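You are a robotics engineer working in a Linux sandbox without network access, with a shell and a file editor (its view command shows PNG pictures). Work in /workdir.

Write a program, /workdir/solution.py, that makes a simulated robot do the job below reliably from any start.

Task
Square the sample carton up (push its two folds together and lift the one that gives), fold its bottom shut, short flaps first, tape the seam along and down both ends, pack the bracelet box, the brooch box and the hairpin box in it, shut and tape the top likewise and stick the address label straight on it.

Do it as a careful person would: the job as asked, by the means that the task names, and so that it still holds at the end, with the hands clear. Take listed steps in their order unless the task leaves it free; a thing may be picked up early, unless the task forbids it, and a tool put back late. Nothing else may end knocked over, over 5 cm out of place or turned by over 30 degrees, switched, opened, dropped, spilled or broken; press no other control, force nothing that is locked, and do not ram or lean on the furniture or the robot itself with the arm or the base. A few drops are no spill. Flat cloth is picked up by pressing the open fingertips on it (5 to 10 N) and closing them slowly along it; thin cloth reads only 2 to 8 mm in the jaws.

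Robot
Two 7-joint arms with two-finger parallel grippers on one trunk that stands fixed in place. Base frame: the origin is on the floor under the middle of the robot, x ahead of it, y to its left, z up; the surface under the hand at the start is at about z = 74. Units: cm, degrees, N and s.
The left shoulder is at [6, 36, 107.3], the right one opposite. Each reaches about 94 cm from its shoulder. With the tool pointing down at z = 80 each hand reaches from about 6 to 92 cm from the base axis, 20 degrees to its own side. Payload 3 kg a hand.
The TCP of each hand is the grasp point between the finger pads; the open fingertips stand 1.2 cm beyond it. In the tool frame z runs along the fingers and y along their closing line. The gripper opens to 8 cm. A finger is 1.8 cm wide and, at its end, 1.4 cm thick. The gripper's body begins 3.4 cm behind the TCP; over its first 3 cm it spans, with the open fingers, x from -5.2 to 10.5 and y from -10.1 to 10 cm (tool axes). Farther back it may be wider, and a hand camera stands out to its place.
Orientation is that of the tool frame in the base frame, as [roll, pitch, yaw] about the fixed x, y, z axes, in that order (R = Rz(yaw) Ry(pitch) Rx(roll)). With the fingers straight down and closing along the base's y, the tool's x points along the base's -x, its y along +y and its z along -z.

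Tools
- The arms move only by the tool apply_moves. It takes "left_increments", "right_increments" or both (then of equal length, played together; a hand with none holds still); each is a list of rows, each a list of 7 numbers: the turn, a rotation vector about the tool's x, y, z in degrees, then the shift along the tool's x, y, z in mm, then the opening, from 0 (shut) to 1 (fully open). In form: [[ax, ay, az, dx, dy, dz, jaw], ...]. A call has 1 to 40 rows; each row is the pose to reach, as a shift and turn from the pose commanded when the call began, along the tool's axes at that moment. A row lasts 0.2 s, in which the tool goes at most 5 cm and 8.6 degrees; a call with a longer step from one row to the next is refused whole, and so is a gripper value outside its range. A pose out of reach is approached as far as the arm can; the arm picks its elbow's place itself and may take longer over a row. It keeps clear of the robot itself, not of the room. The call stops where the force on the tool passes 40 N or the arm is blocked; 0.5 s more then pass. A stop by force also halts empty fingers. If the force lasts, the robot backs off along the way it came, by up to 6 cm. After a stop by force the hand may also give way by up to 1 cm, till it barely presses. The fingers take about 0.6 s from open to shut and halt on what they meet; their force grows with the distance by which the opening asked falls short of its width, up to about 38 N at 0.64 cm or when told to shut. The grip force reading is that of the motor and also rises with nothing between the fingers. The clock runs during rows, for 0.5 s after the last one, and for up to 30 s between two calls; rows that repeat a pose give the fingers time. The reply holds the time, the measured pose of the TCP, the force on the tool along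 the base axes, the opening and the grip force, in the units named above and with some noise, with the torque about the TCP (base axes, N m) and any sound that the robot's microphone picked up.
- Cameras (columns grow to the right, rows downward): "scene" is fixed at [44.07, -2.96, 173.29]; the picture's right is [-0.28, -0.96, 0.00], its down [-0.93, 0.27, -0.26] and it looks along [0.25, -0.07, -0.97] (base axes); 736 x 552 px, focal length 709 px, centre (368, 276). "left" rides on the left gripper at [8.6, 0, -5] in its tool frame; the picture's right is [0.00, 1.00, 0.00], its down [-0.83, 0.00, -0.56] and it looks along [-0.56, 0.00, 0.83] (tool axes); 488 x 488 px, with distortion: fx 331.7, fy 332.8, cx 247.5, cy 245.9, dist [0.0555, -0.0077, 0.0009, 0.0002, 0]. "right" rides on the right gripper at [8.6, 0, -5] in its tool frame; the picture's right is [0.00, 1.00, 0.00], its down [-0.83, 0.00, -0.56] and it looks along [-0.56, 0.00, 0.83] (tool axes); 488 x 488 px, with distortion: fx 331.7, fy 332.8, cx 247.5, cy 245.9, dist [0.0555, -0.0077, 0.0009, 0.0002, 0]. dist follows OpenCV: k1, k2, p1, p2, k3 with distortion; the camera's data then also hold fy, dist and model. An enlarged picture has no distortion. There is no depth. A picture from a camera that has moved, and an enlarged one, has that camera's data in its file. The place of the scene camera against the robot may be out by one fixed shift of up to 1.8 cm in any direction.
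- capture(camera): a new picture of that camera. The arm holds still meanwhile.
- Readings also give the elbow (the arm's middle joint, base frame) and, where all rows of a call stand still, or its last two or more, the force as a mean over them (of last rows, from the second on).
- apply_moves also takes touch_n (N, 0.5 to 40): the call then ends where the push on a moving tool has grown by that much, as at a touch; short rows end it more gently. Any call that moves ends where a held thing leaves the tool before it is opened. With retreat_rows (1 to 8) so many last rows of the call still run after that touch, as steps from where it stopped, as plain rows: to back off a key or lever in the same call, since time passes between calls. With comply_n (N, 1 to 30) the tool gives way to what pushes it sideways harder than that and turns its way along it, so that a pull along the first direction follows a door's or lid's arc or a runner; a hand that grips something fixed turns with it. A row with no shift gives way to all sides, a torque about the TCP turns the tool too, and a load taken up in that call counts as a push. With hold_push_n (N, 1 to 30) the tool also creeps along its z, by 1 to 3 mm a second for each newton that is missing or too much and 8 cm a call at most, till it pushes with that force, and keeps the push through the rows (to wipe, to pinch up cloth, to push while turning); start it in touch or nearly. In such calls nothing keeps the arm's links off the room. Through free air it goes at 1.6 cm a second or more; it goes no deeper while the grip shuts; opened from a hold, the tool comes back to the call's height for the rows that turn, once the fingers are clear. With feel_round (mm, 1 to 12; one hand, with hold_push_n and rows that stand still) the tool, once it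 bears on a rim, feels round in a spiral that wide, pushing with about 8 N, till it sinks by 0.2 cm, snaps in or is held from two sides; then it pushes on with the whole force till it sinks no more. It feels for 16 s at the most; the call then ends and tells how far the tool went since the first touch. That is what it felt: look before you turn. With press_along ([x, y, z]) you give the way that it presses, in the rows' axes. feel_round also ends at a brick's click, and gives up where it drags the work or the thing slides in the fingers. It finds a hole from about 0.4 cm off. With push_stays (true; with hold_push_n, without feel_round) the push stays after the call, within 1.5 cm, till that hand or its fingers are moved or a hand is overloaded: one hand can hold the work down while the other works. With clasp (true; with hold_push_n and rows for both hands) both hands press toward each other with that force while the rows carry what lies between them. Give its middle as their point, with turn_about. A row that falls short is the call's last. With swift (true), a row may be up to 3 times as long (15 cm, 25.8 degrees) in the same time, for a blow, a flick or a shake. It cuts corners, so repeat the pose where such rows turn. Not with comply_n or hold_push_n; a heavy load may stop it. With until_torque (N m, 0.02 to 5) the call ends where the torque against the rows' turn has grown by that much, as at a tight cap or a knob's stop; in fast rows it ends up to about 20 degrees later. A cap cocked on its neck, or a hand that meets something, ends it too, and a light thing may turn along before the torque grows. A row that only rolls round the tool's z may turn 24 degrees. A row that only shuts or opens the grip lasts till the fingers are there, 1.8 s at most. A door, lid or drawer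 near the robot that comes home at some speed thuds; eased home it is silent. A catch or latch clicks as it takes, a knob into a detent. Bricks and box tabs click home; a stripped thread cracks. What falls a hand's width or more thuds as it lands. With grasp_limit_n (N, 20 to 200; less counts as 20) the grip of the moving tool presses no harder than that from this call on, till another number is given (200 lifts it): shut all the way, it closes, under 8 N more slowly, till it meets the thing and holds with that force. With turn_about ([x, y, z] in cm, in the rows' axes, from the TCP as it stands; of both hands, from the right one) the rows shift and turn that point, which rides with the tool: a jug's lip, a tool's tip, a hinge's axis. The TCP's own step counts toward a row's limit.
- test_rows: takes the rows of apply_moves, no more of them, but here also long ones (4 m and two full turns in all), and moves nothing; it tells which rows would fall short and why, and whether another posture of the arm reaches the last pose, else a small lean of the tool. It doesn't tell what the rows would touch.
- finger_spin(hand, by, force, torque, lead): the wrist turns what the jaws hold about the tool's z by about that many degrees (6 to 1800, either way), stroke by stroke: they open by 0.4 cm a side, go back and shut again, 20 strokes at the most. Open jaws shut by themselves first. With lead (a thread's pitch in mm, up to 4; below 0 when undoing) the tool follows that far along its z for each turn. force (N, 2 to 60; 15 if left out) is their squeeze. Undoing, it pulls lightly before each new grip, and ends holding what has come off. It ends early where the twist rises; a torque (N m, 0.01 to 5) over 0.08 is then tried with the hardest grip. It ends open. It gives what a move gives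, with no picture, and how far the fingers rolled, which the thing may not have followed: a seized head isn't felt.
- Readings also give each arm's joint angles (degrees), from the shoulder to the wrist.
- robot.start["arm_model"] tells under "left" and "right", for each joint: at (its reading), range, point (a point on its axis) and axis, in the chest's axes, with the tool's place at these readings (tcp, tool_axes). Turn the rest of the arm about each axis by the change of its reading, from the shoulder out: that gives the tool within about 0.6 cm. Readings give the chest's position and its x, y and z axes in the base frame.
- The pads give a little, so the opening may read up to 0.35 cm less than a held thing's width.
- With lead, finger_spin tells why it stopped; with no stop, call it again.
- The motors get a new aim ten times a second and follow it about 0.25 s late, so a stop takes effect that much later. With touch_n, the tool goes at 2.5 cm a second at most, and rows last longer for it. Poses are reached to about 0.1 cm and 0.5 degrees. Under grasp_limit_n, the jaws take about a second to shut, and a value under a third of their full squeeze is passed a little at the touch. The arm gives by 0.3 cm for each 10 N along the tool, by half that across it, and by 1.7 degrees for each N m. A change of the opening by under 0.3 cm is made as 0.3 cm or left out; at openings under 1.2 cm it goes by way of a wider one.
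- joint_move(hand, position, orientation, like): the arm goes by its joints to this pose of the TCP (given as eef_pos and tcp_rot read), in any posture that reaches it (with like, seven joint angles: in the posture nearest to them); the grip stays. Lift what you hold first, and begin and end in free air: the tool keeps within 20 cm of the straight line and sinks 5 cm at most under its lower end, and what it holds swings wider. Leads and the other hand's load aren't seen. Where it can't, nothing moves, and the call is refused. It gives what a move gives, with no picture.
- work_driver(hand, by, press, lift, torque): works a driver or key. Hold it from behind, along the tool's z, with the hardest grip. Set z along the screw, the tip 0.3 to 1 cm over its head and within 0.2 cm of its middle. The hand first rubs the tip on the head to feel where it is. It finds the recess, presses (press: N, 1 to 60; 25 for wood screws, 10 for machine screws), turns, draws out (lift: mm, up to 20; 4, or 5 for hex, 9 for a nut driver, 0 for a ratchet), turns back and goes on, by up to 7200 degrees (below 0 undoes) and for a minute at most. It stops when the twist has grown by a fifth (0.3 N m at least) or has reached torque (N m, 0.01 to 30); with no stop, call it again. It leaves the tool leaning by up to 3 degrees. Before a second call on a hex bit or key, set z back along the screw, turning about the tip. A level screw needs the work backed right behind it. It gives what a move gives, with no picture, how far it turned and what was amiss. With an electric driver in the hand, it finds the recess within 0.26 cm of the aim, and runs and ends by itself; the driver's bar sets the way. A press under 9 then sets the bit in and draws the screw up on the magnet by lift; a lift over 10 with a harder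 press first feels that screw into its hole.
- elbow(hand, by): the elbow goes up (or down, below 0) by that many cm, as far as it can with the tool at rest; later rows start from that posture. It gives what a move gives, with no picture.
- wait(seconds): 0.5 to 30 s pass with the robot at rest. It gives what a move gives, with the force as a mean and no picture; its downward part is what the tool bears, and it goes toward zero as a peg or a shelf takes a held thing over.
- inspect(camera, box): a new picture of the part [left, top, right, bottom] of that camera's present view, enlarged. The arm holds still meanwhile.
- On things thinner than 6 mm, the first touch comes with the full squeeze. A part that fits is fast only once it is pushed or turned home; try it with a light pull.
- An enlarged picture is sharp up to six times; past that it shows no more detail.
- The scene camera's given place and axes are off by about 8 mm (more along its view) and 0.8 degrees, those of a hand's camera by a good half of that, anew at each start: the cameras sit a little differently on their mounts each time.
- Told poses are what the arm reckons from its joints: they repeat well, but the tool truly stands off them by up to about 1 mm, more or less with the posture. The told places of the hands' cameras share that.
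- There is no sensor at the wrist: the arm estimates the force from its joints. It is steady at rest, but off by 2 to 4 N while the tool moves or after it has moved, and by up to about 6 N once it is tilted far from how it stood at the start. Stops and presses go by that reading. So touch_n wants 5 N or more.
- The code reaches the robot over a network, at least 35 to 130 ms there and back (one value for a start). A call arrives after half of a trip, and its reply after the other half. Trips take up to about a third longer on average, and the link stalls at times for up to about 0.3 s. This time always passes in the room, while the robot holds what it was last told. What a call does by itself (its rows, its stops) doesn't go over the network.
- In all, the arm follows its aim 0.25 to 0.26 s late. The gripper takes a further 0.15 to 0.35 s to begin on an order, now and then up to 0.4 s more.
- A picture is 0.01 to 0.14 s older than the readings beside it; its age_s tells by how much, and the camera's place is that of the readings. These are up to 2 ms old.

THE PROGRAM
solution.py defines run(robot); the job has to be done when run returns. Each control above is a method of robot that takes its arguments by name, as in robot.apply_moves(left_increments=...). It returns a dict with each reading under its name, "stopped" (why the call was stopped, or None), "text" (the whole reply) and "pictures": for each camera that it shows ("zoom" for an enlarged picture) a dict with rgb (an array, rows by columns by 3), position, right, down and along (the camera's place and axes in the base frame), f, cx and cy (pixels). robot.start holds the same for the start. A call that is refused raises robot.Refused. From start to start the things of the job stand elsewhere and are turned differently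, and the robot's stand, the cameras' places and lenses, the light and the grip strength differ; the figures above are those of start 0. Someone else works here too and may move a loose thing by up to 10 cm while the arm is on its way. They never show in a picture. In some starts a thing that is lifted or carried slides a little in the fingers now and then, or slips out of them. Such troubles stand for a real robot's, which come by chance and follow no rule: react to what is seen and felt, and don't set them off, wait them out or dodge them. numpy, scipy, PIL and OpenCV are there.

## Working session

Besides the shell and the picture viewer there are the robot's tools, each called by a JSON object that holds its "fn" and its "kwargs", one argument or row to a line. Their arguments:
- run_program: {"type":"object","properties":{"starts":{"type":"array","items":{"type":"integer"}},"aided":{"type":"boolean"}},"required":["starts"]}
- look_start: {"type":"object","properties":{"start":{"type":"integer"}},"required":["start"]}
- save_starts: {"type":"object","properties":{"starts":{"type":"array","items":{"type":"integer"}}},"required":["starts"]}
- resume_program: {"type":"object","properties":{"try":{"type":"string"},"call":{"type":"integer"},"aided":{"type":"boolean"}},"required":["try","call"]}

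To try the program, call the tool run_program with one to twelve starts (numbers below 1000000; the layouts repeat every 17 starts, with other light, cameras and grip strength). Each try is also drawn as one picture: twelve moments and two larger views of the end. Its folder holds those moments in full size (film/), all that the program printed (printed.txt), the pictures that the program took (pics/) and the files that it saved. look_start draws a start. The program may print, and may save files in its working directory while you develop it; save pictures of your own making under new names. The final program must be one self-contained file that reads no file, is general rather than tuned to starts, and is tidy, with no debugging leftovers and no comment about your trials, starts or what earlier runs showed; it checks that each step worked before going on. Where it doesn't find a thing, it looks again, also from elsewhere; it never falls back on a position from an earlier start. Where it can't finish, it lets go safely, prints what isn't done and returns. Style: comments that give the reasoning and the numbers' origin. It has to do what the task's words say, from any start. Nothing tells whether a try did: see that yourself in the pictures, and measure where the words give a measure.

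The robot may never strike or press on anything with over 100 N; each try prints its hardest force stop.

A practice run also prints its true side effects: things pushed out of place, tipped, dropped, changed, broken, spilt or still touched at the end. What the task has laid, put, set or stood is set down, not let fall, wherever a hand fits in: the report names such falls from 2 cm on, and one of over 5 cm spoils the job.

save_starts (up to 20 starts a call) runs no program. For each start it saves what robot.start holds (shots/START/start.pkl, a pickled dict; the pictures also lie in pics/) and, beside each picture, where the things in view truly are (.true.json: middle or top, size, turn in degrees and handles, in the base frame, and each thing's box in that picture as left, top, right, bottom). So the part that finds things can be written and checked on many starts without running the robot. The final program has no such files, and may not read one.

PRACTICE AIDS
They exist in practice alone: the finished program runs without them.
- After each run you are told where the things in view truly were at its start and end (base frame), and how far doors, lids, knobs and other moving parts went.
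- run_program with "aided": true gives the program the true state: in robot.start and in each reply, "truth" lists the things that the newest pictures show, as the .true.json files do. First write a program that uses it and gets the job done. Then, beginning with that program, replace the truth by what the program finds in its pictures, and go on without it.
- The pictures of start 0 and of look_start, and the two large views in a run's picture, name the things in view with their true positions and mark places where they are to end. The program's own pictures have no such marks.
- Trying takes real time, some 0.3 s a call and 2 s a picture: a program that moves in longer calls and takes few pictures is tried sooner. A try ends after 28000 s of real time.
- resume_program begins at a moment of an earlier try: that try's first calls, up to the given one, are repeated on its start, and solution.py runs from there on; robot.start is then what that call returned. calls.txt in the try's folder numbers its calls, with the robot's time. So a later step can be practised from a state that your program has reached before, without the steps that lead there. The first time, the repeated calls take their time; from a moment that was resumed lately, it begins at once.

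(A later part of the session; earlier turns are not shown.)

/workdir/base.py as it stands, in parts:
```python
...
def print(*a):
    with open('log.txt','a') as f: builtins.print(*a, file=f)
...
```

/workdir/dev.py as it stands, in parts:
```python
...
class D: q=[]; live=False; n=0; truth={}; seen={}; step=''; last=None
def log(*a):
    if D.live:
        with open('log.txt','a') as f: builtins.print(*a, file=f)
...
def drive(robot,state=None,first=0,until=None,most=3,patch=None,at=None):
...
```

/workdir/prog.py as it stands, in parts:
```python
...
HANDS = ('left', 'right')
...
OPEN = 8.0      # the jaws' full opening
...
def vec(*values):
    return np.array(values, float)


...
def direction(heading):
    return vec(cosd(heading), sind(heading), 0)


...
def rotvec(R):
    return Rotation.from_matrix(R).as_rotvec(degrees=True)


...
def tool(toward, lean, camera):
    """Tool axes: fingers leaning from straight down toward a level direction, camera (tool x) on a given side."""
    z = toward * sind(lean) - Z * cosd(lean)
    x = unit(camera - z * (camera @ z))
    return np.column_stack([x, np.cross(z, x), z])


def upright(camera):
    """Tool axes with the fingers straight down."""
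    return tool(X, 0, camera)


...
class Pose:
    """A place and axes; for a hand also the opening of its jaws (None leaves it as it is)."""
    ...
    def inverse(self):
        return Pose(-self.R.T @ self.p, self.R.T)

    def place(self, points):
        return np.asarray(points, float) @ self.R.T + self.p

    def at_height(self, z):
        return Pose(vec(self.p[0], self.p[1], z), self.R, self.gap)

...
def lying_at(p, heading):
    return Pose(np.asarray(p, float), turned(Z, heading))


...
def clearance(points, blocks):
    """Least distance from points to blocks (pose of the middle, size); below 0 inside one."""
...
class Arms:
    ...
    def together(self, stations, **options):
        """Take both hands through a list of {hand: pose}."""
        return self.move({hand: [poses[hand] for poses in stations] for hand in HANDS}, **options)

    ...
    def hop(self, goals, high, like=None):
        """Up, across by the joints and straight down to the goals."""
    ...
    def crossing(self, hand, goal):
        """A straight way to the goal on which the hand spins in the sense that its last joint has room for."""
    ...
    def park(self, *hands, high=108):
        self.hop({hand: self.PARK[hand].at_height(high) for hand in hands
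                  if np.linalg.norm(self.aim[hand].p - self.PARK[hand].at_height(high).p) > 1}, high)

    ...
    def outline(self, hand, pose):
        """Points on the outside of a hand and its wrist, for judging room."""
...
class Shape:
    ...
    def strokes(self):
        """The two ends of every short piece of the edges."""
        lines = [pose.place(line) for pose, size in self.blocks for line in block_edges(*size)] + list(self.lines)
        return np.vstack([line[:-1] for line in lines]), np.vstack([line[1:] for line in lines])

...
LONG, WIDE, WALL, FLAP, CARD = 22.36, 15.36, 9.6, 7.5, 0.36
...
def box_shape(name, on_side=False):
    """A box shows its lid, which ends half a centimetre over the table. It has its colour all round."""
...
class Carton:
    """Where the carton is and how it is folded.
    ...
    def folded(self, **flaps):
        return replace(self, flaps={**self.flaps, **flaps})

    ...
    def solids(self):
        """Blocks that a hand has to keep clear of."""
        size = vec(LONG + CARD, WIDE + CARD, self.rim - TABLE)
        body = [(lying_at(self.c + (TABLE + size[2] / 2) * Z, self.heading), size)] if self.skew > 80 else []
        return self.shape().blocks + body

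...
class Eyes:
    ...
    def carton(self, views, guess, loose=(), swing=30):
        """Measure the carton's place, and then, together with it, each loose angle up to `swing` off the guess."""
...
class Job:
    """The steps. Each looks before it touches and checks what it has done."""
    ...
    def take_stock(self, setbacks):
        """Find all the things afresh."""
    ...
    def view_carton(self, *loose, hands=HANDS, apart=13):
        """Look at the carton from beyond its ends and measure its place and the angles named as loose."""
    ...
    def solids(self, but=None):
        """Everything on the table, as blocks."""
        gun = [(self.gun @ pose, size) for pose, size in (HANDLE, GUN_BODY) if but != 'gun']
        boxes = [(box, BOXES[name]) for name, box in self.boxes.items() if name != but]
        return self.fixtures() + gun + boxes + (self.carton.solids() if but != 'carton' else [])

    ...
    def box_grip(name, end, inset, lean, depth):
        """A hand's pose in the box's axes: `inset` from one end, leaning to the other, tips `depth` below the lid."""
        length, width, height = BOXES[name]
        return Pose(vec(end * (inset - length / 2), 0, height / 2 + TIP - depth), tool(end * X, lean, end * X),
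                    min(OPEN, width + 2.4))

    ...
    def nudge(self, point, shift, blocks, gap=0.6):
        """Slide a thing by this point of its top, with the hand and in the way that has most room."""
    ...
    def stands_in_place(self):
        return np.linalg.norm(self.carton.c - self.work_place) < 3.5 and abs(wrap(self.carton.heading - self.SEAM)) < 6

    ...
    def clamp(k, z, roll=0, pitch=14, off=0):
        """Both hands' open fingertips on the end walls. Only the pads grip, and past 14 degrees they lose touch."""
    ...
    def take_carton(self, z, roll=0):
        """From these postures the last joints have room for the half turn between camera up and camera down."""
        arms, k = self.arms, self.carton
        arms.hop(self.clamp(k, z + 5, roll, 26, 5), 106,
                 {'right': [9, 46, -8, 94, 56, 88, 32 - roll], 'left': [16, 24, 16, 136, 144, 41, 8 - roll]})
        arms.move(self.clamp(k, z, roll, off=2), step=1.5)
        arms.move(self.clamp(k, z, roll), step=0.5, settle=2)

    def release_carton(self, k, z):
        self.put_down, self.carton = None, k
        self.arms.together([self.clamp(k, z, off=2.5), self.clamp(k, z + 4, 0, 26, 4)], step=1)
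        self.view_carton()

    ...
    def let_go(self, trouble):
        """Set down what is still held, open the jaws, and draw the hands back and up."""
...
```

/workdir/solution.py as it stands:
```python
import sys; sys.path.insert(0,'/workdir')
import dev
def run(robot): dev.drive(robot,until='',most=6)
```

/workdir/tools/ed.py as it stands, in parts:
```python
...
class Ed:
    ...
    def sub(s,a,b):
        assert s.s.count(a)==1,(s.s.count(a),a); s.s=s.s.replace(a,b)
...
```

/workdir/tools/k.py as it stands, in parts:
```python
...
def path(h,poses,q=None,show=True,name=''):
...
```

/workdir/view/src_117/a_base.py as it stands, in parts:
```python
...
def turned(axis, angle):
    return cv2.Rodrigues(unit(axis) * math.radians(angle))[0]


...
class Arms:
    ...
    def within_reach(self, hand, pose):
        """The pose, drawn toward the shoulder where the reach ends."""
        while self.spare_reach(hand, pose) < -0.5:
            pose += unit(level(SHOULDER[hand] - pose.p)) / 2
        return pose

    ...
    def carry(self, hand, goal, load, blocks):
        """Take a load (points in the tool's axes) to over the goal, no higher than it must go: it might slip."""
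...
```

```bash
cd /workdir && cat > /tmp/t1.py <<'E'
import sys; sys.path.insert(0,'/workdir')
from prog import *
class A(Arms):
    def __init__(s): pass
a=A()
k=Carton(vec(54.7,-15.2,0),-59.4,'upright',93).folded(near=-76,far=-73)
box=lying_at((65.7,22.3,75.5),157)
for end in (1,-1):
    grip=Job.box_grip('hairpin',end,1.3,20,1.2)
    p=box@grip
    if abs(p.p[0]-68.8)>1: continue
    a.aim={'left':p}
    goal=Pose(k.c-2.9*k.a+2.4*k.n+83.8*Z, upright(direction(k.heading+10)))
    way=a.crossing('left',goal)
    load=grip.inverse().place(box_shape('hairpin').strokes()[0])
    for w in way:
        w=w.at_height(92.8)
        pts=w.place(load)
        print(np.round(w.p,1), round(w.heading), 'low %.1f'%pts[:,2].min(), 'clear %.1f hand %.1f'%(clearance(pts,k.solids()), clearance(a.outline('left',w),k.solids())))
E
python3 /tmp/t1.py; grep -n "^2[45][0-9]" runs/118_start145/calls.txt | sed -n 7,12p | cut -c1-300; ls runs/118_start145/film
```

```text
[68.9 21.  92.8] 157 low 90.3 clear 18.6 hand 13.9
[68.  18.9 92.8] 144 low 90.1 clear 16.3 hand 12.0
[67.2 16.9 92.8] 131 low 89.9 clear 14.0 hand 11.2
[66.3 14.9 92.8] 118 low 89.8 clear 12.0 hand 10.9
[65.5 12.8 92.8] 105 low 89.6 clear 10.1 hand 10.2
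[64.6 10.8 92.8] 92 low 89.4 clear 8.5 hand 9.9
[63.8  8.8 92.8] 80 low 89.3 clear 7.1 hand 9.2
[62.9  6.8 92.8] 67 low 89.1 clear 5.5 hand 7.4
[62.1  4.7 92.8] 54 low 88.9 clear 4.5 hand 6.1
[61.2  2.7 92.8] 41 low 88.7 clear 4.1 hand 5.3
[60.4  0.7 92.8] 28 low 88.6 clear 3.6 hand 5.4
[59.5 -1.3 92.8] 15 low 88.4 clear 2.6 hand 5.3
[58.7 -3.4 92.8] 2 low 88.3 clear 1.7 hand 4.1
[57.8 -5.4 92.8] -11 low 88.1 clear 1.7 hand 3.2
[57.  -7.4 92.8] -24 low 87.9 clear 2.6 hand 3.3
[56.1 -9.5 92.8] -36 low 87.8 clear 3.3 hand 4.7
[ 55.3 -11.5  92.8] -49 low 87.6 clear 3.9 hand 6.0
246:246 570.6 s apply_moves
247:247 573.6 s apply_moves
248:248 582.2 s apply_moves
249:249 582.2 s capture
250:250 582.3 s capture
251:251 590.4 s apply_moves
00_0s.png
01_54s.png
02_91s.png
03_141s.png
04_198s.png
05_283s.png
06_357s.png
07_501s.png
08_711s.png
09_968s.png
10_1077s.png
11_1224s.png
```

```bash
cd /workdir; sed -n 1,60p runs/118_start149/log.txt | cut -c1-260 | awk '/^STEP 0/,/^STEP 1 /' | head -24; grep -h -A3 "changed by as much" runs/11[38]_start*/log.txt | grep -B1 -A2 "w0\.[0-9] " | cut -c1-110 | head -70
```

```text
STEP 0 clear_workplace call 13
#14 j R[45.0 -45.0 108.0] F[2 1 -0] w8.0 q[-13 -26 -0 144 -0 62 -13] el139 
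#15 j L[82.8 20.7 102.0] F[-1 -1 -1] w8.0 q[1 43 12 67 4 62 -52] el125 
#16 a L[82.8 20.7 86.2] F[-0 -1 -1] w0.6 
#17 a L[82.8 20.6 82.2] F[-0 -1 -0] w0.6 
#18 a L[82.8 20.7 79.0] F[-1 -2 0] w0.6 
#19 a L[82.8 20.6 78.4] F[-1 -1 0] w0.6 in row 9 (left hand): the force on the tool changed by as much as was asked; the commanded pose now li
#20 a L[82.9 20.6 78.4] F[-1 -1 2] w0.6 
#21 a L[82.9 20.6 78.4] F[-1 -0 1] w0.6 in row 1 (left hand): the force on the tool passed its limit at 40 N (the readings are from after the 
!! SETBACK #21 stopped in row 1 (left hand): the force on the tool passed its limit at 40 N (the readings are from after the stop); the commanded pose is n clear_workplace:1263 take_box:1338
#22 a L[82.9 20.6 78.4] F[-0 0 -0] w2.6 
#23 a L[82.4 21.6 82.2] F[-1 -1 -2] w2.6 
#24 a L[82.3 21.5 110.0] F[-0 -1 -1] w2.6 
#25 a R[45.0 -45.0 108.0] F[-0 2 0] w8.0 
#26 a R[45.0 -45.0 110.0] F[-1 1 -1] w8.0 
#27 j R[59.0 -41.0 122.0] F[2 1 2] w8.0 q[-2 -5 -4 102 -0 83 -120] el140 
#28 j L[58.9 3.0 122.0] F[0 -1 0] w2.6 q[31 12 2 81 -0 87 -83] el136 
#29 a L[59.0 3.0 122.0] F[-1 -1 0] w8.0 
#32 j R[54.0 -61.0 114.0] F[-0 0 1] w8.0 q[-18 -3 -10 112 -1 71 73] el139 
#33 j L[54.0 23.0 113.9] F[1 -1 -1] w8.0 q[-10 -12 24 121 5 70 111] el140 
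#36 j R[72.1 -57.0 112.0] F[-1 1 1] w8.0 q[-19 19 1 88 3 63 26] el134 
#37 j L[72.0 19.0 112.0] F[0 -1 -0] w8.0 q[21 17 -7 92 -1 62 60] el135 
#40 j R[54.0 -55.0 114.0] F[0 2 2] w8.0 q[-22 -16 -1 130 8 51 -53] el140 
#41 j L[53.9 17.0 114.0] F[-1 -1 -1] w8.0 q[25 -16 -1 130 -9 51 2] el140 
--
#19 a L[71.6 7.7 78.6] F[1 2 1] w0.7 in row 8 (left hand): the force on the tool changed by as much as was ask
#20 a L[71.6 7.7 78.6] F[2 1 5] w0.7 
#21 a L[65.6 4.3 78.4] F[0 1 0] w0.7 
#22 a L[65.5 4.3 83.3] F[1 2 0] w0.7 
--
#37 a L[42.0 29.9 76.5] F[1 0 4] w4.8/17 in row 10 (left hand): the force on the tool changed by as much as wa
--
--
#19 a L[76.1 2.1 78.6] F[-1 0 -1] w0.6 in row 11 (left hand): the force on the tool changed by as much as was 
#20 a L[76.1 2.1 78.5] F[-2 0 3] w0.6 
#21 a L[72.6 8.1 78.6] F[1 -1 4] w0.6 
#  moved bracelet box [76.1 2.2 75.6] y-4 (#20) -> [72.6 8.1 75.6] y-4 t0
--
--
--
#440 a R[71.1 -40.1 85.9] F[1 -2 2] w0.6 in row 11 (right hand): the force on the tool changed by as much as w
#441 a R[71.0 -40.1 85.9] F[-1 -2 8] w0.6 
#442 a R[63.9 -36.3 86.2] F[2 -1 0] w0.6 
#  moved blue tape gun [72.7 -36.7 78.9] y-117 (#441) -> [65.3 -32.1 77.0] y-124 t1
--
#475 a R[64.1 -35.4 81.0] F[0 -2 0] w0.6 in row 6 (right hand): the force on the tool changed by as much as wa
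#476 a R[64.1 -35.4 81.0] F[-1 -2 5] w0.6 
#477 a R[66.6 -49.2 81.0] F[-1 2 6] w0.6 
#  moved blue tape gun [65.4 -32.0 76.9] y-124 (#476) -> [67.9 -45.7 76.9] y-124 t0
--
--
--
#19 a L[82.8 20.6 78.4] F[-1 -1 0] w0.6 in row 9 (left hand): the force on the tool changed by as much as was 
#20 a L[82.9 20.6 78.4] F[-1 -1 2] w0.6 
#21 a L[82.9 20.6 78.4] F[-1 -0 1] w0.6 in row 1 (left hand): the force on the tool passed its limit at 40 N (
!! SETBACK #21 stopped in row 1 (left hand): the force on the tool passed its limit at 40 N (the readings are 
--
#57 a L[83.1 20.7 78.5] F[0 -2 -2] w0.6 in row 9 (left hand): the force on the tool changed by as much as was 
#58 a L[83.2 20.7 78.5] F[1 -2 2] w0.6 
#59 a L[79.1 20.7 78.4] F[1 -3 5] w0.6 
#  moved hairpin box [83.2 20.7 75.5] y166 (#58) -> [79.3 20.7 75.5] y166 t0
--
--
--
#397 a L[77.9 18.2 78.6] F[-1 -0 -1] w0.6 in row 10 (left hand): the force on the tool changed by as much as w
#398 a L[77.8 18.2 78.6] F[-2 0 4] w0.6 
#399 a L[79.6 21.5 78.6] F[-1 -4 6] w0.6 
#  moved bracelet box [77.9 18.2 75.6] y-89 (#398) -> [79.7 21.5 75.6] y-83 t0
--
--
--
#68 a R[73.0 2.2 78.6] F[0 2 1] w0.7 in row 10 (right hand): the force on the tool changed by as much as was a
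#69 a R[73.0 2.2 78.6] F[-1 0 5] w0.7 
#70 a R[69.6 0.1 78.6] F[2 1 6] w0.7 
#  moved bracelet box [73.2 2.2 75.6] y138 (#69) -> [69.8 0.2 75.6] y138 t0
--
--
--
#269 a R[78.4 -47.7 86.1] F[-2 1 3] w0.7 in row 9 (right hand): the force on the tool changed by as much as wa
#270 a R[78.4 -47.7 86.1] F[-3 1 5] w0.7 
#271 a R[85.4 -43.8 86.5] F[-2 -0 1] w0.7 
#  moved blue tape gun [80.2 -50.8 78.9] y118 (#270) -> [85.1 -48.6 79.4] y101 t81
--
#305 a R[83.1 -45.5 86.1] F[0 0 1] w0.6 in row 9 (right hand): the force on the tool changed by as much as was
#306 a R[83.1 -45.5 86.1] F[-2 0 6] w0.6 
#307 a R[75.3 -47.5 86.5] F[0 1 -0] w0.6 
#  moved blue tape gun [84.2 -48.8 79.1] y105 (#306) -> [82.2 -48.6 79.2] y113 t90
--
#341 a R[80.6 -45.6 86.1] F[0 2 -0] w0.6 in row 10 (right hand): the force on the tool changed by as much as w
#342 a R[80.6 -45.6 86.1] F[-1 2 4] w0.6 
#343 a R[88.0 -42.7 86.4] F[0 2 -0] w0.6 
#  moved blue tape gun [81.1 -48.6 78.9] y98 (#342) -> [85.0 -47.7 76.9] y98 t0
--
#377 a R[83.5 -44.4 81.2] F[1 1 0] w0.6 in row 6 (right hand): the force on the tool changed by as much as was
```

```bash
cd /workdir && cat dev.py; cat tools/res.sh
```

```text
"""dev driver: logging, comparison with truth, dumps, resume"""
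import sys, pickle, os, traceback, time, builtins
sys.path.insert(0,'/workdir')
src=''.join(open(f'/workdir/src/{f}').read() for f in sorted(os.listdir('/workdir/src')) if f.endswith('.py'))
if not os.path.exists('/workdir/prog.py') or open('/workdir/prog.py').read()!=src: open('/workdir/prog.py','w').write(src)
import prog as P
from prog import *
np.set_printoptions(precision=2, suppress=True, linewidth=150)
class D: q=[]; live=False; n=0; truth={}; seen={}; step=''; last=None
def log(*a):
    if D.live:
        with open('log.txt','a') as f: builtins.print(*a, file=f)
def fmt(v,n=1): return '['+' '.join(f'{x:.{n}f}' for x in v)+']'
WATCH=('blue tape gun','label feeder','bracelet box','brooch box','hairpin box','sample carton')
def note(rep):
    for t in rep.get('truth') or []:
        k=t['name'].replace('sample carton ',''); old=D.truth.get(k)
        if k in WATCH and old and np.linalg.norm(np.subtract(t['centre'],old['centre']))>1.5: log(f"#  moved {k} {fmt(old['centre'])} y{old['yaw']:.0f} (#{D.seen[k]}) -> {fmt(t['centre'])} y{t['yaw']:.0f} t{t['tilt']}")
        D.truth[k]=t; D.seen[k]=D.n
_call=P.Arms.call
def call(self,control,**kw):
    D.n+=1
    try: rep=_call(self,control,**kw)
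    except self.robot.Refused as e: log(f'#{D.n} REFUSED {control}',e); D.n-=1; raise
    if control in ('apply_moves','joint_move','wait','elbow'):
        hs=[h for h in HANDS if h+'_increments' in kw or kw.get('hand')==h] or HANDS
        o=''
        for h in hs:
            o+=f" {h[0].upper()}{fmt(self.pose(h).p)} F{fmt(self.force(h),0)} w{self.width(h):.1f}"+(f"/{rep[h+'_grip_force']:.0f}" if rep[h+'_grip_force']>3 else '')
            q=np.array(rep[h+'_joint angles']); lo=np.array([-164,-99,-164,6,-164,-33,-209]); hi=np.array([164,99,164,174,164,179,119])
            if control in ('joint_move','elbow') or np.minimum(q-lo,hi-q).min()<8 or (D.q and h in D.q): o+=' q'+fmt(q,0)+f" el{rep[h+'_elbow'][2]:.0f}"
        extra=[l[:170] for l in rep['text'].split('\n') if not l.startswith(('left_','right_','clock','chest','left joints','right joints','stop','truth'))]
        log(f"#{D.n} {control[0]}{o}",(rep['stopped'] or '')[8:110],*extra)
    note(rep)
    return rep
P.Arms.call=call
def fresh(k): return D.seen.get(k,-9)>=D.n-3
def tpose(t,off=0): return lying_at(t['centre'],t['yaw']+off)
def true_box(name,guess=None): return tpose(D.truth[name+' box'],90)
def true_gun():
    t=D.truth['blue tape gun']; h,c=vec(*t['handles'][0]),vec(*t['centre']); yaw=t['yaw']; best=None
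    for pitch in range(-60,61):
        for sg in (1,-1):
            cr=cosd(t['tilt'])/cosd(pitch)
            if abs(cr)>1.002: continue
            R=turned(Z,yaw)@turned(Y,pitch)@turned(X,sg*math.degrees(math.acos(np.clip(cr,-1,1)))); e=np.linalg.norm(h+R@vec(9.3,1.7,0)-c)
            e+=max(0,73.7-min((h+R@p)[2]-r for p,r in ((ROLLER,1.2),(vec(-5.7,0,0),1))))
            if best is None or e<best[0]: best=e,R
    return Pose(h,best[1])
def rpy(g): return fmt(Rotation.from_matrix(g.R).as_euler('xyz',degrees=True),0)
def true_held(tl):
    t=D.truth['blue tape gun']; h,c=tl.inverse().place([t['handles'][0],t['centre']]); u=unit((c-h)*(1,0,1)); v=-Y
    return Pose((h+c-9.3*u)/2*(1,0,1),np.column_stack([u,v,np.cross(u,v)])).inverse()
def true_label(): return tpose(D.truth['address label'],90)
def true_carton(g):
    t=D.truth['sample carton']; a=direction(t['yaw']); n=np.cross(Z,a)
    sk=[(D.seen[k],v(D.truth[k]['now'])) for k,v in (('left wall',lambda x:x),('right wall',lambda x:x),('back wall',lambda x:180-x)) if k in D.truth]
    sk=max(sk)[1] if sk else 2
    c=level(t['centre'])
    if g.stage=='lying': return replace(g,c=c+7.5*cosd(sk)*a,heading=t['yaw'],skew=sk)
    w='bottom' if g.stage=='bottom up' else 'top'
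    names=dict(left='left',right='right',near='front',far='back') if w=='bottom' else dict(left='left',right='right',near='back',far='front')
    fl={s:(D.truth[f'{k} {w} flap']['now'] if fresh(f'{k} {w} flap') else g.flaps[s]) for s,k in names.items()}
    if w=='bottom': c=c+7.5*direction(t['yaw']+sk)+0.18*n
    else: sk=180-sk; c=c-7.5*direction(t['yaw']+sk)-0.18*n
    return replace(g,c=c,heading=t['yaw'],skew=sk,flaps=fl)
def show(k): return f"{k.stage[:3]} {fmt(k.c[:2])} h{k.heading:.1f} sk{k.skew:.0f} "+' '.join(f'{s[0]}{v:.0f}' for s,v in k.flaps.items() if k.stage!='lying')
def dump(kind,views,**kw):
    if not D.live: return
    ps=[]
    for v in views:
        d=dict(v.data); d['png']=cv2.imencode('.png',d.pop('rgb'))[1]; d.pop('truth',None); ps.append(d)
    os.makedirs('looks',exist_ok=True)
    pickle.dump(dict(kind=kind,step=D.step,pictures=ps,truth={k:v for k,v in D.truth.items() if fresh(k)},**kw),open(f'looks/{D.n:04d}_{kind}.pkl','wb'))
_vi=P.View.__init__
def vi(self,picture,hand,tl,cam): _vi(self,picture,hand,tl,cam); self.data={**picture,'hand':hand,'tool':(tl.p,tl.R,tl.gap)}
P.View.__init__=vi
_acc=P.Eyes.accept
def acc(self,what,found,*a): D.last=found; return _acc(self,what,found,*a)
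P.Eyes.accept=acc
def tell(what,p,truth,key,period=360,more=''):
    o=f'e{D.last.edges:.2f} c{D.last.colour:.2f}'; bad=False
    try:
        t=truth(); t=lying_at(t.c,t.heading) if isinstance(t,Carton) else t
        d=(t.R.T@(p.p-t.p))[:2]; a=wrap(p.heading-t.heading,period); bad=fresh(key) and (np.abs(d).max()>0.6 or abs(a)>2.5)
        o=f"err{fmt(d)} {a:.1f} "+o+('' if fresh(key) else ' stale')+(f" tilt{D.truth[key]['tilt']}" if D.truth[key]['tilt'] not in(0,90,180) else '')
    except KeyError: pass
    log('!!' if bad else '  ',what,o,more)
def guarded(f):
    def g(self,*a,**k):
        try: return f(self,*a,**k)
        except Snag as e:
            if D.step!='stock' or f.__name__ not in('lying_carton','carton','box','gun'): log('!! unseen',e,f'e{D.last.edges:.2f} c{D.last.colour:.2f} #{D.n}' if D.last else '')
            raise
    return g
def T(f):
    try: return f()
    except KeyError: return None
class Eyes2(P.Eyes):
    def calibrate(self,views):
        dump('survey',views); pickle.dump(D.truth,open('looks/survey_truth.pk','wb')); super().calibrate(views); pickle.dump(self.cameras,open('cameras.pk','wb'))
    @guarded
    def gun(self,views,guess=None):
        t=T(true_gun); guess and dump('gun',views,guess=guess,true=t)
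        r=super().gun(views,guess); tell(f'gun {fmt(r.p[:2])} {rpy(r)}',r,true_gun,'blue tape gun'); return r
    @guarded
    def fallen_gun(self,views):
        t=T(true_gun); dump('stock',views,guess=None,true=t)
        if t: log('   true gun',fmt(t.p),rpy(t),'' if fresh('blue tape gun') else 'stale')
        r=super().fallen_gun(views); tell(f'gun {fmt(r.p)} {rpy(r)}',r,true_gun,'blue tape gun',more=f's{D.last.score:.0f}'); return r
    @guarded
    def label(self,views,guess=None):
        if guess: dump('label',views,guess=guess,true=T(true_label))
        r=super().label(views,guess); tell(f'label {fmt(r.p[:2])} {r.heading:.0f}',r,true_label,'address label'); return r
    @guarded
    def box(self,name,views,guess=None,*a):
        if guess: dump('box',views,guess=guess,true=T(lambda:true_box(name)),name=name)
        r=super().box(name,views,guess,*a); tell(f'{name} {fmt(r.p[:2])} {r.heading:.0f}',r,lambda:true_box(name),name+' box',180); return r
    @guarded
    def fallen_box(self,name,views):
        r=super().fallen_box(name,views); t=D.truth.get(name+' box')
        log('!!' if t and (r.R[2,2]<.5)!=(60<t['tilt']<120) else '  ','fallen',name,fmt(r.p),rpy(r),t and (t['centre'],t['tilt'])); return r
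    @guarded
    def lying_carton(self,views,skew):
        r=super().lying_carton(views,skew); tell('carton '+show(r),lying_at(r.c,r.heading),lambda:true_carton(r),'sample carton'); return r
    @guarded
    def carton(self,views,guess,loose=(),swing=30):
        t=T(lambda:true_carton(guess)); dump('carton',views,guess=guess,true=t,loose=loose); r=super().carton(views,guess,loose,swing)
        tell('carton '+show(r),lying_at(r.c,r.heading),lambda:true_carton(r),'sample carton',more='true '+' '.join(f"{(t.skew if n=='skew' else t.flaps[n]):.0f}" for n in loose) if t and loose else ''); return r
    @guarded
    def gun_turn(self,view,hand):
        dump('gunturn',[view],hand=hand,true=T(lambda:true_held(hand))); r=super().gun_turn(view,hand); log(f'   gun turn {r:.1f} e{D.last.edges:.2f}'); return r
    @guarded
    def gun_slide(self,view,turn):
        t=T(lambda:true_held(view.tool)); dump('gunslide',[view],true=t,turn=turn); s=super().gun_slide(view,turn); r=gun_grip(s,turn); sl=lambda g: math.degrees(math.asin(g.R[0,2]))
        if t: e=t.place(r.inverse().place(ROLLER))-ROLLER
        log('!!' if t and (abs(e[0])>.3 or abs(e[2])>.7) else '  ',f'gun slide {s:.2f} e{D.last.edges:.2f}',round(sl(r),1),*(['true',fmt(t.p,2),round(sl(t),1),'roller err',fmt(e)] if t else [])); return s
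    @guarded
    def stuck_label(self,views,guess):
        dump('stuck',views,guess=guess); r=super().stuck_label(views,guess); q=guess.inverse()@r
        tell(f'stuck {fmt(q.p[:2])} {q.heading:.1f}',r,true_label,'address label',180); return r
class Halt(Exception): pass
class Job2(P.Job):
    count=0; until=None; most=99; cap=45
    def next_step(self):
        step=super().next_step()
        if not step: return step
        if self.count>=self.cap: raise Halt()
        pickle.dump(dict(n=D.n,truth=D.truth,seen=D.seen,aim=self.arms.aim,job={k:v for k,v in self.__dict__.items() if k not in('arms','eyes','troubles','until','most','random','tries') and not callable(v)},eyes={k:v for k,v in self.eyes.__dict__.items() if k!='arms'}),open(f'state{self.count}.pk','wb'))
        D.step=step.__name__
        if self.until and D.step==self.until[0]:
            self.until[1]-=1
            if self.until[1]<=0: raise Halt()
        log(f'STEP {self.count} {D.step} call {D.n}'); self.count+=1
        return step
    def take_stock(self,setbacks):
        if D.resumed: D.resumed=False; return
        D.step='stock'; super().take_stock(max(setbacks,int(self.carton is not None)))
    def let_go(self,trouble):
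        e=sys.exc_info()[1]; tb=[f for f in traceback.extract_tb(e.__traceback__) if f.filename.endswith('prog.py')]
        log(f'!! SETBACK #{D.n}',str(e)[:140],' '.join(f'{f.name}:{f.lineno}' for f in tb[1:3]))
        self.most-=1
        if self.most<0: raise Halt()
        super().let_go(trouble)
    def note_packed(self,names,views):
        dump('packed',views,names=list(names),carton=self.carton); k=self.carton; names=list(names)
        super().note_packed(names,views)
        for name in names:
          if name+' box' in D.truth:
            t=D.truth[name+' box']; d=vec(*t['centre'])-k.c
            log('!!' if (name in self.packed)!=(abs(d@k.a)<11 and abs(d@k.n)<7.5) else '  ','packed',name in self.packed,name,round(d@k.a,1),round(d@k.n,1),t['centre'][2],round(wrap(t['yaw']+90-k.heading,180)),t['tilt'])
def drive(robot,state=None,first=0,until=None,most=3,patch=None,at=None):
    D.live=True; D.n=0; D.truth={}; D.seen={}; D.resumed=bool(state); D.last=None
    job=Job2(robot); job.eyes=Eyes2(job.arms); job.most=most
    if until: n,_,c=until.partition(':'); job.until=[n,int(c or 1)]
    if state:
        s=pickle.load(open(f'/workdir/runs/{state}/state{first}.pk','rb')); D.n=s['n']; D.truth=s['truth']; D.seen=s['seen']
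        job.__dict__.update(s['job']); job.eyes.__dict__.update(s['eyes']); job.arms.aim=s['aim']; pickle.dump(job.eyes.cameras,open('cameras.pk','wb')); open('parent','w').write(state)
    if at: D.n=at; D.resumed=False; job.arms.aim={h:job.arms.pose(h) for h in HANDS}
    note(robot.start)
    if patch: patch(job)
    try:
        job.work(); job.arms.park(*HANDS); log('DONE',D.n,job.left_undone())
    except Halt: log('HALT',D.n)
    except Exception as e: log('!! CRASH',repr(e)[:200],''.join(traceback.format_tb(e.__traceback__)[-3:]))
#!/bin/bash
# res.sh run step [until] [most]: write a resuming solution.py and tell the call
r=$(basename $(ls -d /workdir/runs/$1 | tail -1))
printf "import sys; sys.path.insert(0,'/workdir')\nimport dev\ndef run(robot): dev.drive(robot,state='$r',first=$2,until='$3',most=${4:-1})\n" > /workdir/solution.py
echo $r $(python3 -c "
import sys,pickle; sys.path.insert(0,'/workdir'); import dev
print(pickle.load(open('/workdir/runs/$r/state$2.pk','rb'))['n'])")
```

```bash
cd /workdir && cat tools/ed.py && PYTHONPATH=tools python3 - <<'E'
from ed import Ed
with Ed('a_base') as f:
    f.sub('''        way = self.crossing(hand, goal)
        points = np.vstack([part - pose.p[2] * Z for pose in way
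                            for part in (pose.place(load), self.outline(hand, pose))])
        z = max(way[0].p[2], goal.p[2])
        while clearance(points + z * Z, blocks) < 1.5 and z < 125:
            z += 1
        self.go(hand, [self.within_reach(hand, pose.at_height(z)) for pose in way], step=2.5, settle=1)
''','''        way = self.crossing(hand, goal)
        swept = [np.vstack([pose.place(load), self.outline(hand, pose)]) - pose.p[2] * Z for pose in way]
        z = max(way[0].p[2] + 3, goal.p[2])
        for i, pose in enumerate(way):
            # It rises two stations before it has to.
            while clearance(np.vstack(swept[i:i + 3]) + z * Z, blocks) < 2 and z < 125:
                z += 1
            way[i] = self.within_reach(hand, pose.at_height(z))
        self.go(hand, way, step=2.5, settle=1)
''')
with Ed('d_job') as f:
    f.sub('''        self.arms.carry(hand, goal + 3 * Z, grip.inverse().place(box_shape(name).strokes()[0]), self.solids(but=name))
''','''        """The way leaves room for the box to swing down in the jaws."""
        edges = grip.inverse().place(box_shape(name).strokes()[0])
        load = np.vstack([edges @ turned(Y, angle) for angle in (0, 30, 60)])
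        self.arms.carry(hand, goal + 3 * Z, load, self.solids(but=name))
''')
E
grep -n "carry(" src/*.py; grep -E "^STEP" runs/118_start150/log.txt; awk '/^STEP 4 /,/^STEP 5 /' runs/118_start150/log.txt | cut -c1-200 | head -16
```

```text
"""tiny edit helper: with Ed('d_job') as f: f.sub(a,b)"""
class Ed:
    def __init__(s,n): s.p=n if '/' in n else f'/workdir/src/{n}.py'; s.s=open(s.p).read()
    def __enter__(s): return s
    def __exit__(s,t,*a):
        if t is None: open(s.p,'w').write(s.s)
    def sub(s,a,b):
        assert s.s.count(a)==1,(s.s.count(a),a); s.s=s.s.replace(a,b)
    def span(s,a,b,new):
        assert s.s.count(a)==1,(s.s.count(a),a); i=s.s.index(a); j=s.s.index(b,i) if b else len(s.s); s.s=s.s[:i]+new+s.s[j:]
src/a_base.py:330:    def carry(self, hand, goal, load, blocks):
src/d_job.py:289:        self.arms.carry(hand, goal + 3 * Z, load, self.solids(but=name))
src/d_job.py:790:        arms.carry('right', rising(nose - 8 * ahead, 0, 0) + 3 * Z, hanging, blocks)
STEP 0 clear_workplace call 14
STEP 1 drag_flat call 29
STEP 2 open_tube call 42
STEP 3 stand_tube call 63
STEP 4 square_up call 79
STEP 5 crease_short_flaps call 104
STEP 6 tape_seam call 118
STEP 7 check_tape call 182
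STEP 8 turn_over call 188
STEP 9 spread_long_flaps call 202
STEP 10 pack call 212
STEP 11 pack call 231
STEP 12 pack call 251
STEP 13 crease_short_flaps call 270
STEP 14 tape_seam call 286
STEP 15 check_tape call 352
STEP 16 stick_label call 358
STEP 4 square_up call 79
#80 j L[52.7 6.8 110.0] F[0 -0 -0] w8.0 q[78 12 -65 111 52 88 -125] el137 
#81 j R[63.4 -14.5 110.1] F[1 1 0] w8.0 q[-4 15 20 96 20 77 70] el136 
#82 a L[52.7 6.8 108.0] F[2 -1 1] w8.0 R[63.4 -14.5 102.1] F[0 1 0] w2.4 
#83 a R[62.3 -12.8 97.0] F[1 -2 -0] w2.4 
#84 a R[62.3 -12.8 97.0] F[0 -2 -1] w0.3/27 
#85 a L[52.8 6.8 89.0] F[1 0 1] w8.0 
#86 a L[49.6 -5.7 89.0] F[-3 2 -0] w8.0 
#  moved sample carton [48.5 -3.0 86.4] y-60 (#85) -> [51.0 -22.4 86.4] y-60 t90
#87 w L[49.6 -5.7 89.0] F[-2 1 -0] w8.0 R[62.5 -12.8 97.0] F[2 -3 -0] w0.3/27 
#88 a L[48.7 -3.6 89.0] F[0 0 -1] w8.0 
#  moved sample carton [51.0 -22.4 86.5] y-60 (#87) -> [48.1 -18.8 86.4] y-60 t90
#89 a L[50.6 -6.7 91.3] F[1 1 7] w8.0 
#90 w L[50.6 -6.7 91.2] F[-1 2 6] w8.0 R[62.4 -12.8 97.0] F[1 -2 -1] w0.3/28 
#91 a L[48.8 -3.5 89.2] F[-1 2 -1] w8.0 
#92 a R[62.4 -12.8 97.0] F[2 -2 -0] w2.4 
```

```bash
cd /workdir && PYTHONPATH=tools python3 - <<'E'
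from ed import Ed
with Ed('a_base') as f:
    f.sub("z = max(way[0].p[2] + 3, goal.p[2])","z = max(way[0].p[2], goal.p[2])")
E
cat > solution.py <<'E'
import sys; sys.path.insert(0,'/workdir')
import dev
from prog import *
def run(robot):
    dev.D.live=True
    job=Job(robot); arms=job.arms
    def test(ways):
        rows=arms.rows(ways,4.5,8); inc={}
        for hand,poses in rows.items():
            back=arms.aim[hand].inverse()
            inc[hand+'_increments']=[[*map(float,rotvec(q.R)),*map(float,10*q.p),1.0] for q in (back@p for p in poses[:40])]
        return robot.test_rows(**inc)['text'].replace('\n',' ')[:260]
    def hands(k,off=0,up=0,pitch=14,lean=45):
        poses=job.clamp(k,k.rim-2+up,0,pitch,off); m=direction(k.heading+k.skew-90)
        poses['left']=Pose(k.c-(12.3+off)*m+(k.rim-1.8+up)*Z,tool(m,lean,-Z),OPEN)
        return poses
    for x,y,h in ((48,-28,-41),(45,-15,-40),(45,-22,-60),(65,-25,-80),(45,-5,-50),(62,0,-40),(66,-22,-35),(50,-30,-85),(68,-5,-80)):
        k=Carton(vec(x,y,0),h,'upright',92.6)
        way=[replace(k,c=k.c+t*(vec(55,-14,0)-k.c),heading=h+t*(-60-h)) for t in np.linspace(0,1,5)]
        for name,like in (('in',Job.ELBOW_IN),):
            dev.log('==',x,y,h,name)
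            try:
                arms.park('left','right')
                goals={hd:p.at_height(106) for hd,p in hands(k,5,5,26).items()}
                arms.hop(goals,106,{'right':[9,46,-8,94,56,88,32],'left':like})
                st=[hands(k,5,5,26),hands(k,2)]+[hands(w) for w in way]+[hands(way[-1],2.5),hands(way[-1],4,4,26)]
                dev.log('  ',test({hd:[s[hd] for s in st] for hd in HANDS}))
            except (Snag,robot.Refused) as e: dev.log('  fail',e)
E
python3 -c "import dev"
```

```text
(no output)
```

{"fn": "run_program", "kwargs": {
  "starts": [150]
}}

```text
start 150: the program ran to its end; ended at 97 s after 57 calls; force stops 0; side effects: none; picture: runs/119_start150/film.png
truly, at the start (base frame, cm): bracelet box middle [52.6, 10.9, 75.6], turned -41.0 degrees; sample carton inside top [56.1, -17.9, 81.8], turned -101.0 degrees; brooch box middle [64.7, -0.6, 75.8], turned 37.0 degrees; hairpin box middle [59.0, 26.7, 75.5], turned 178.0 degrees; address label middle [80.5, 9.7, 81.5], turned -108.0 degrees; sample carton back wall middle [57.5, -33.4, 75.1], turned to 178.0 degrees (shut 90.0, open 0.0); sample carton back top flap middle [65.9, -35.0, 75.1], turned to 0.0 degrees (shut 90.0, open 0.0); sample carton back bottom flap middle [49.0, -31.8, 75.1], turned to 0.0 degrees (shut 90.0, open 0.0); sample carton front top flap middle [68.7, -20.2, 74.2], turned to 0.0 degrees (shut 90.0, open 0.0); sample carton front bottom flap middle [51.8, -17.0, 74.2], turned to 0.0 degrees (shut 90.0, open 0.0); sample carton left wall middle [60.9, -15.2, 74.8], turned to 2.0 degrees (shut 90.0, open 0.0); sample carton left top flap middle [69.0, -16.7, 74.8], turned to 0.0 degrees (shut 90.0, open 0.0); label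 feeder middle [82.9, 8.9, 77.7], turned -108.0 degrees; blue tape gun middle [63.1, -55.5, 76.9], turned 7.0 degrees; sample carton left bottom flap middle [52.8, -13.7, 74.8], turned to 0.0 degrees (shut 90.0, open 0.0); leaflet middle [91.2, -31.1, 87.3], turned -92.0 degrees
truly, at the end (base frame, cm): sample carton middle [60.2, -18.6, 74.2], turned -101.0 degrees; bracelet box middle [52.6, 10.9, 75.6], turned -41.0 degrees; sample carton inside top [56.1, -17.9, 81.8], turned -101.0 degrees; brooch box middle [64.7, -0.6, 75.8], turned 37.0 degrees; hairpin box middle [59.0, 26.7, 75.5], turned 178.0 degrees; address label middle [80.5, 9.7, 81.5], turned -108.0 degrees; leaflet middle [91.2, -31.1, 87.3], turned -92.0 degrees; sample carton left top flap middle [69.0, -16.7, 74.8], turned to 0.0 degrees (shut 90.0, open 0.0); sample carton front top flap middle [68.7, -20.2, 74.2], turned to 0.0 degrees (shut 90.0, open 0.0); sample carton left wall middle [60.9, -15.2, 74.8], turned to 2.0 degrees (shut 90.0, open 0.0); sample carton back top flap middle [65.9, -35.0, 75.1], turned to 0.0 degrees (shut 90.0, open 0.0); label feeder middle [82.9, 8.9, 77.7], turned -108.0 degrees; sample carton back wall middle [57.5, -33.4, 75.1], turned to 178.0 degrees (shut 90.0, open 0.0); sample carton left bottom flap middle [52.8, -13.7, 74.8], turned to 0.0 degrees (shut 90.0, open 0.0); sample carton front bottom flap middle [51.8, -17.0, 74.2], turned to 0.0 degrees (shut 90.0, open 0.0); sample carton back bottom flap middle [49.0, -31.8, 75.1], turned to 0.0 degrees (shut 90.0, open 0.0)
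truly, parts that move: sample carton back wall turns from 90 (shut) to 0 (open) degrees: 178 at the start, 178 to 178 on the way, 178 at the end; sample carton back top flap turns from 90 (shut) to 0 (open) degrees: 0 at the start, 0 to 0 on the way, 0 at the end; sample carton back bottom flap turns from 90 (shut) to 0 (open) degrees: 0 at the start, 0 to 0 on the way, 0 at the end; sample carton front top flap turns from 90 (shut) to 0 (open) degrees: 0 at the start, 0 to 0 on the way, 0 at the end; sample carton front bottom flap turns from 90 (shut) to 0 (open) degrees: 0 at the start, 0 to 0 on the way, 0 at the end; sample carton left wall turns from 90 (shut) to 0 (open) degrees: 2 at the start, 2 to 2 on the way, 2 at the end; sample carton left top flap turns from 90 (shut) to 0 (open) degrees: 0 at the start, 0 to 0 on the way, 0 at the end; sample carton left bottom flap turns from 90 (shut) to 0 (open) degrees: 0 at the start, 0 to 0 on the way, 0 at the end
```

```bash
cd /workdir; grep -E "^==|^  |j L|REFUSED" runs/119_start150/log.txt | grep -v "L\[45.0 42" | cut -c1-300
```

```text
== 48 -28 -41 in
#5 j L[34.4 -17.2 106.0] F[2 -1 -1] w8.0 q[89 16 -14 106 131 -29 -104] el136 
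   every row is in reach
== 45 -15 -40 in
#11 j L[31.2 -4.5 106.0] F[1 1 -2] w8.0 q[11 -31 59 158 39 0 -1] el137 
   left hand would fall short: row 8, 9, 10, 11, 12, 13, 14, 15 (row 8: the arm would meet the robot's body; short by 1.6 cm and 0.0 degrees; another posture of the arm reaches the last pose)
== 45 -22 -60 in
#16 j L[35.6 -7.4 106.0] F[2 0 -2] w8.0 q[43 -10 24 146 70 -4 -60] el140 
   every row is in reach
== 65 -25 -80 in
#18 j L[45.1 41.9 108.0] F[1 -0 -1] w8.0 q[-8 -27 -0 145 -0 62 -9] el139 
#21 j L[61.2 -8.1 106.0] F[1 -1 -2] w8.0 q[88 32 -64 105 84 54 -93] el132 
   every row is in reach
== 45 -5 -50 in
#26 j L[33.2 7.8 106.0] F[1 0 -2] w8.0 q[40 -39 22 171 65 3 -49] el137 
   every row is in reach
== 62 0 -40 in
#28 j L[45.1 42.0 108.0] F[0 0 1] w8.0 q[-9 -27 0 145 0 62 -9] el139 
#30 REFUSED joint_move it found no way there; nothing moved
#30 j L[45.1 42.0 105.9] F[1 -2 1] w8.0 q[-9 -26 0 147 0 59 -9] el139 
#32 REFUSED joint_move it found no way there; nothing moved
  fail it found no way there; nothing moved
== 66 -22 -35 in
#35 REFUSED joint_move it found no way there; nothing moved
#37 REFUSED joint_move it found no way there; nothing moved
  fail it found no way there; nothing moved
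== 50 -30 -85 in
#41 j L[47.8 -12.9 106.0] F[0 -0 -1] w8.0 q[109 15 -65 121 78 37 -93] el137 
   every row is in reach
== 68 -5 -80 in
#46 j L[64.2 11.8 106.0] F[3 0 -2] w8.0 q[79 21 -71 116 75 62 -107] el136 
   every row is in reach
```

```bash
cd /workdir && PYTHONPATH=tools python3 - <<'E'
from ed import Ed
with Ed('d_job') as f:
    f.sub('''        self.release_carton(way[-1], z)

''','''        self.release_carton(way[-1], z)

    def bare_edge(self):
        """A point on the carton's rim that no flap stands over, if there is one."""
        k = self.carton
        if k.flaps['left'] > 40:
            return k.c - 10.5 * k.a + k.rim * Z
        return k.c - 4 * k.a + WIDE / 2 * k.n + k.rim * Z if k.flaps['far'] < -50 else None

    def carton_too_near(self):
        """Whether the left wrist, 38 cm from the carton's middle when it clamps, would meet the robot's body."""
        return np.linalg.norm(self.carton.c - 38 * self.carton.a) < 27

    def draw_carton_out(self):
        """Slide the carton's left end away from the robot."""
        self.view_carton()
        self.nudge(self.bare_edge(), 8 * self.carton.n, self.solids())
        self.take_stock(1)

''')
    f.sub('''        if not self.stands_in_place() and self.tries[self.slide_carton] < 5:
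            return self.slide_carton
''','''        if self.carton_too_near():
            if self.bare_edge() is not None:
                return self.draw_carton_out
        elif not self.stands_in_place() and self.tries[self.slide_carton] < 5:
            return self.slide_carton
''')
E
python3 -c "import dev"; cat > solution.py <<'E'
import sys; sys.path.insert(0,'/workdir')
import dev
from prog import *
def patch(job):
    job.view_carton(); k=job.carton; z=k.rim-2
    way=[replace(k,c=k.c+t*(vec(49,-26,0)-k.c),heading=k.heading+t*(-46-k.heading)) for t in np.linspace(0,1,9)]
    try:
        job.take_carton(z)
        job.arms.together([job.clamp(w,z) for w in way],step=1,turn=3,settle=2)
        job.release_carton(way[-1],z)
    except Snag as e:
        dev.log('exp',e); job.next_carton=way[-1]; job.let_go(e)
    dev.D.resumed=False
def run(robot): dev.drive(robot,state='118_start150',first=11,until='crease_short_flaps',most=3,patch=patch)
E
python3 -c "
import sys,pickle; sys.path.insert(0,'/workdir'); import dev
print(pickle.load(open('/workdir/runs/118_start150/state11.pk','rb'))['n'])"
```

```text
231
```

{"fn": "resume_program", "kwargs": {
  "try": "118_start150",
  "call": 231,
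  "aided": true
}}

```text
start 150: the program ran to its end; ended at 879 s after 136 calls; force stops 0; side effects: none; picture: runs/120_start150/film.png
truly, at the start (base frame, cm): bracelet box middle [52.6, 10.9, 75.6], turned -41.0 degrees; sample carton inside top [56.1, -17.9, 81.8], turned -101.0 degrees; brooch box middle [64.7, -0.6, 75.8], turned 37.0 degrees; hairpin box middle [59.0, 26.7, 75.5], turned 178.0 degrees; address label middle [80.5, 9.7, 81.5], turned -108.0 degrees; sample carton back wall middle [57.5, -33.4, 75.1], turned to 178.0 degrees (shut 90.0, open 0.0); sample carton back top flap middle [65.9, -35.0, 75.1], turned to 0.0 degrees (shut 90.0, open 0.0); sample carton back bottom flap middle [49.0, -31.8, 75.1], turned to 0.0 degrees (shut 90.0, open 0.0); sample carton front top flap middle [68.7, -20.2, 74.2], turned to 0.0 degrees (shut 90.0, open 0.0); sample carton front bottom flap middle [51.8, -17.0, 74.2], turned to 0.0 degrees (shut 90.0, open 0.0); sample carton left wall middle [60.9, -15.2, 74.8], turned to 2.0 degrees (shut 90.0, open 0.0); sample carton left top flap middle [69.0, -16.7, 74.8], turned to 0.0 degrees (shut 90.0, open 0.0); label feeder middle [82.9, 8.9, 77.7], turned -108.0 degrees; blue tape gun middle [63.1, -55.5, 76.9], turned 7.0 degrees; sample carton left bottom flap middle [52.8, -13.7, 74.8], turned to 0.0 degrees (shut 90.0, open 0.0); leaflet middle [91.2, -31.1, 87.3], turned -92.0 degrees
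truly, at the end (base frame, cm): sample carton middle [58.4, -14.0, 79.0], turned -56.0 degrees; bracelet box middle [52.6, 10.9, 75.6], turned -41.0 degrees; sample carton inside top [52.0, -18.3, 74.8], turned -56.0 degrees; brooch box middle [50.7, -20.3, 76.8], turned -130.0 degrees; hairpin box middle [59.0, 26.7, 75.5], turned 178.0 degrees; address label middle [80.5, 9.7, 81.5], turned -108.0 degrees; sample carton right top flap middle [58.5, -27.8, 87.2], turned to 0.1 degrees (shut 90.0, open 0.0); sample carton left top flap middle [45.9, -9.3, 87.2], turned to -0.9 degrees (shut 90.0, open 0.0); sample carton right wall middle [58.5, -27.9, 79.0], turned to 87.4 degrees (shut 90.0, open 0.0); sample carton left wall middle [45.9, -9.4, 79.0], turned to 87.4 degrees (shut 90.0, open 0.0); sample carton right bottom flap middle [56.2, -24.8, 74.9], turned to 95.4 degrees (shut 90.0, open 0.0); sample carton left bottom flap middle [48.2, -12.4, 74.6], turned to 91.1 degrees (shut 90.0, open 0.0); sample carton front top flap middle [61.4, -12.0, 85.0], turned to -71.6 degrees (shut 90.0, open 0.0); sample carton back wall middle [46.1, -23.2, 79.0], turned to 92.6 degrees (shut 90.0, open 0.0); sample carton back top flap middle [43.0, -25.3, 84.6], turned to -78.1 degrees (shut 90.0, open 0.0); sample carton back bottom flap middle [49.2, -21.0, 74.2], turned to 90.4 degrees (shut 90.0, open 0.0)
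truly, parts that move: sample carton back wall turns from 90 (shut) to 0 (open) degrees: 178 at the start, 72.5 to 178 on the way, 92.6 at the end; sample carton back top flap turns from 90 (shut) to 0 (open) degrees: 0 at the start, -149.9 to 2.3 on the way, -78.1 at the end; sample carton back bottom flap turns from 90 (shut) to 0 (open) degrees: 0 at the start, -6.8 to 90.5 on the way, 90.4 at the end; sample carton front top flap turns from 90 (shut) to 0 (open) degrees: 0 at the start, -138.5 to 1.9 on the way, -71.6 at the end; sample carton front bottom flap turns from 90 (shut) to 0 (open) degrees: 0 at the start, -0.3 to 90.4 on the way, 90.3 at the end; sample carton left wall turns from 90 (shut) to 0 (open) degrees: 2 at the start, 2 to 107.5 on the way, 87.4 at the end; sample carton left top flap turns from 90 (shut) to 0 (open) degrees: 0 at the start, -0.9 to 0 on the way, -0.9 at the end; sample carton left bottom flap turns from 90 (shut) to 0 (open) degrees: 0 at the start, 0 to 145.7 on the way, 91.1 at the end
Setback: the left hand fell short of its pose
Setback: the left hand fell short of its pose
Setback: the left hand fell short of its pose
```

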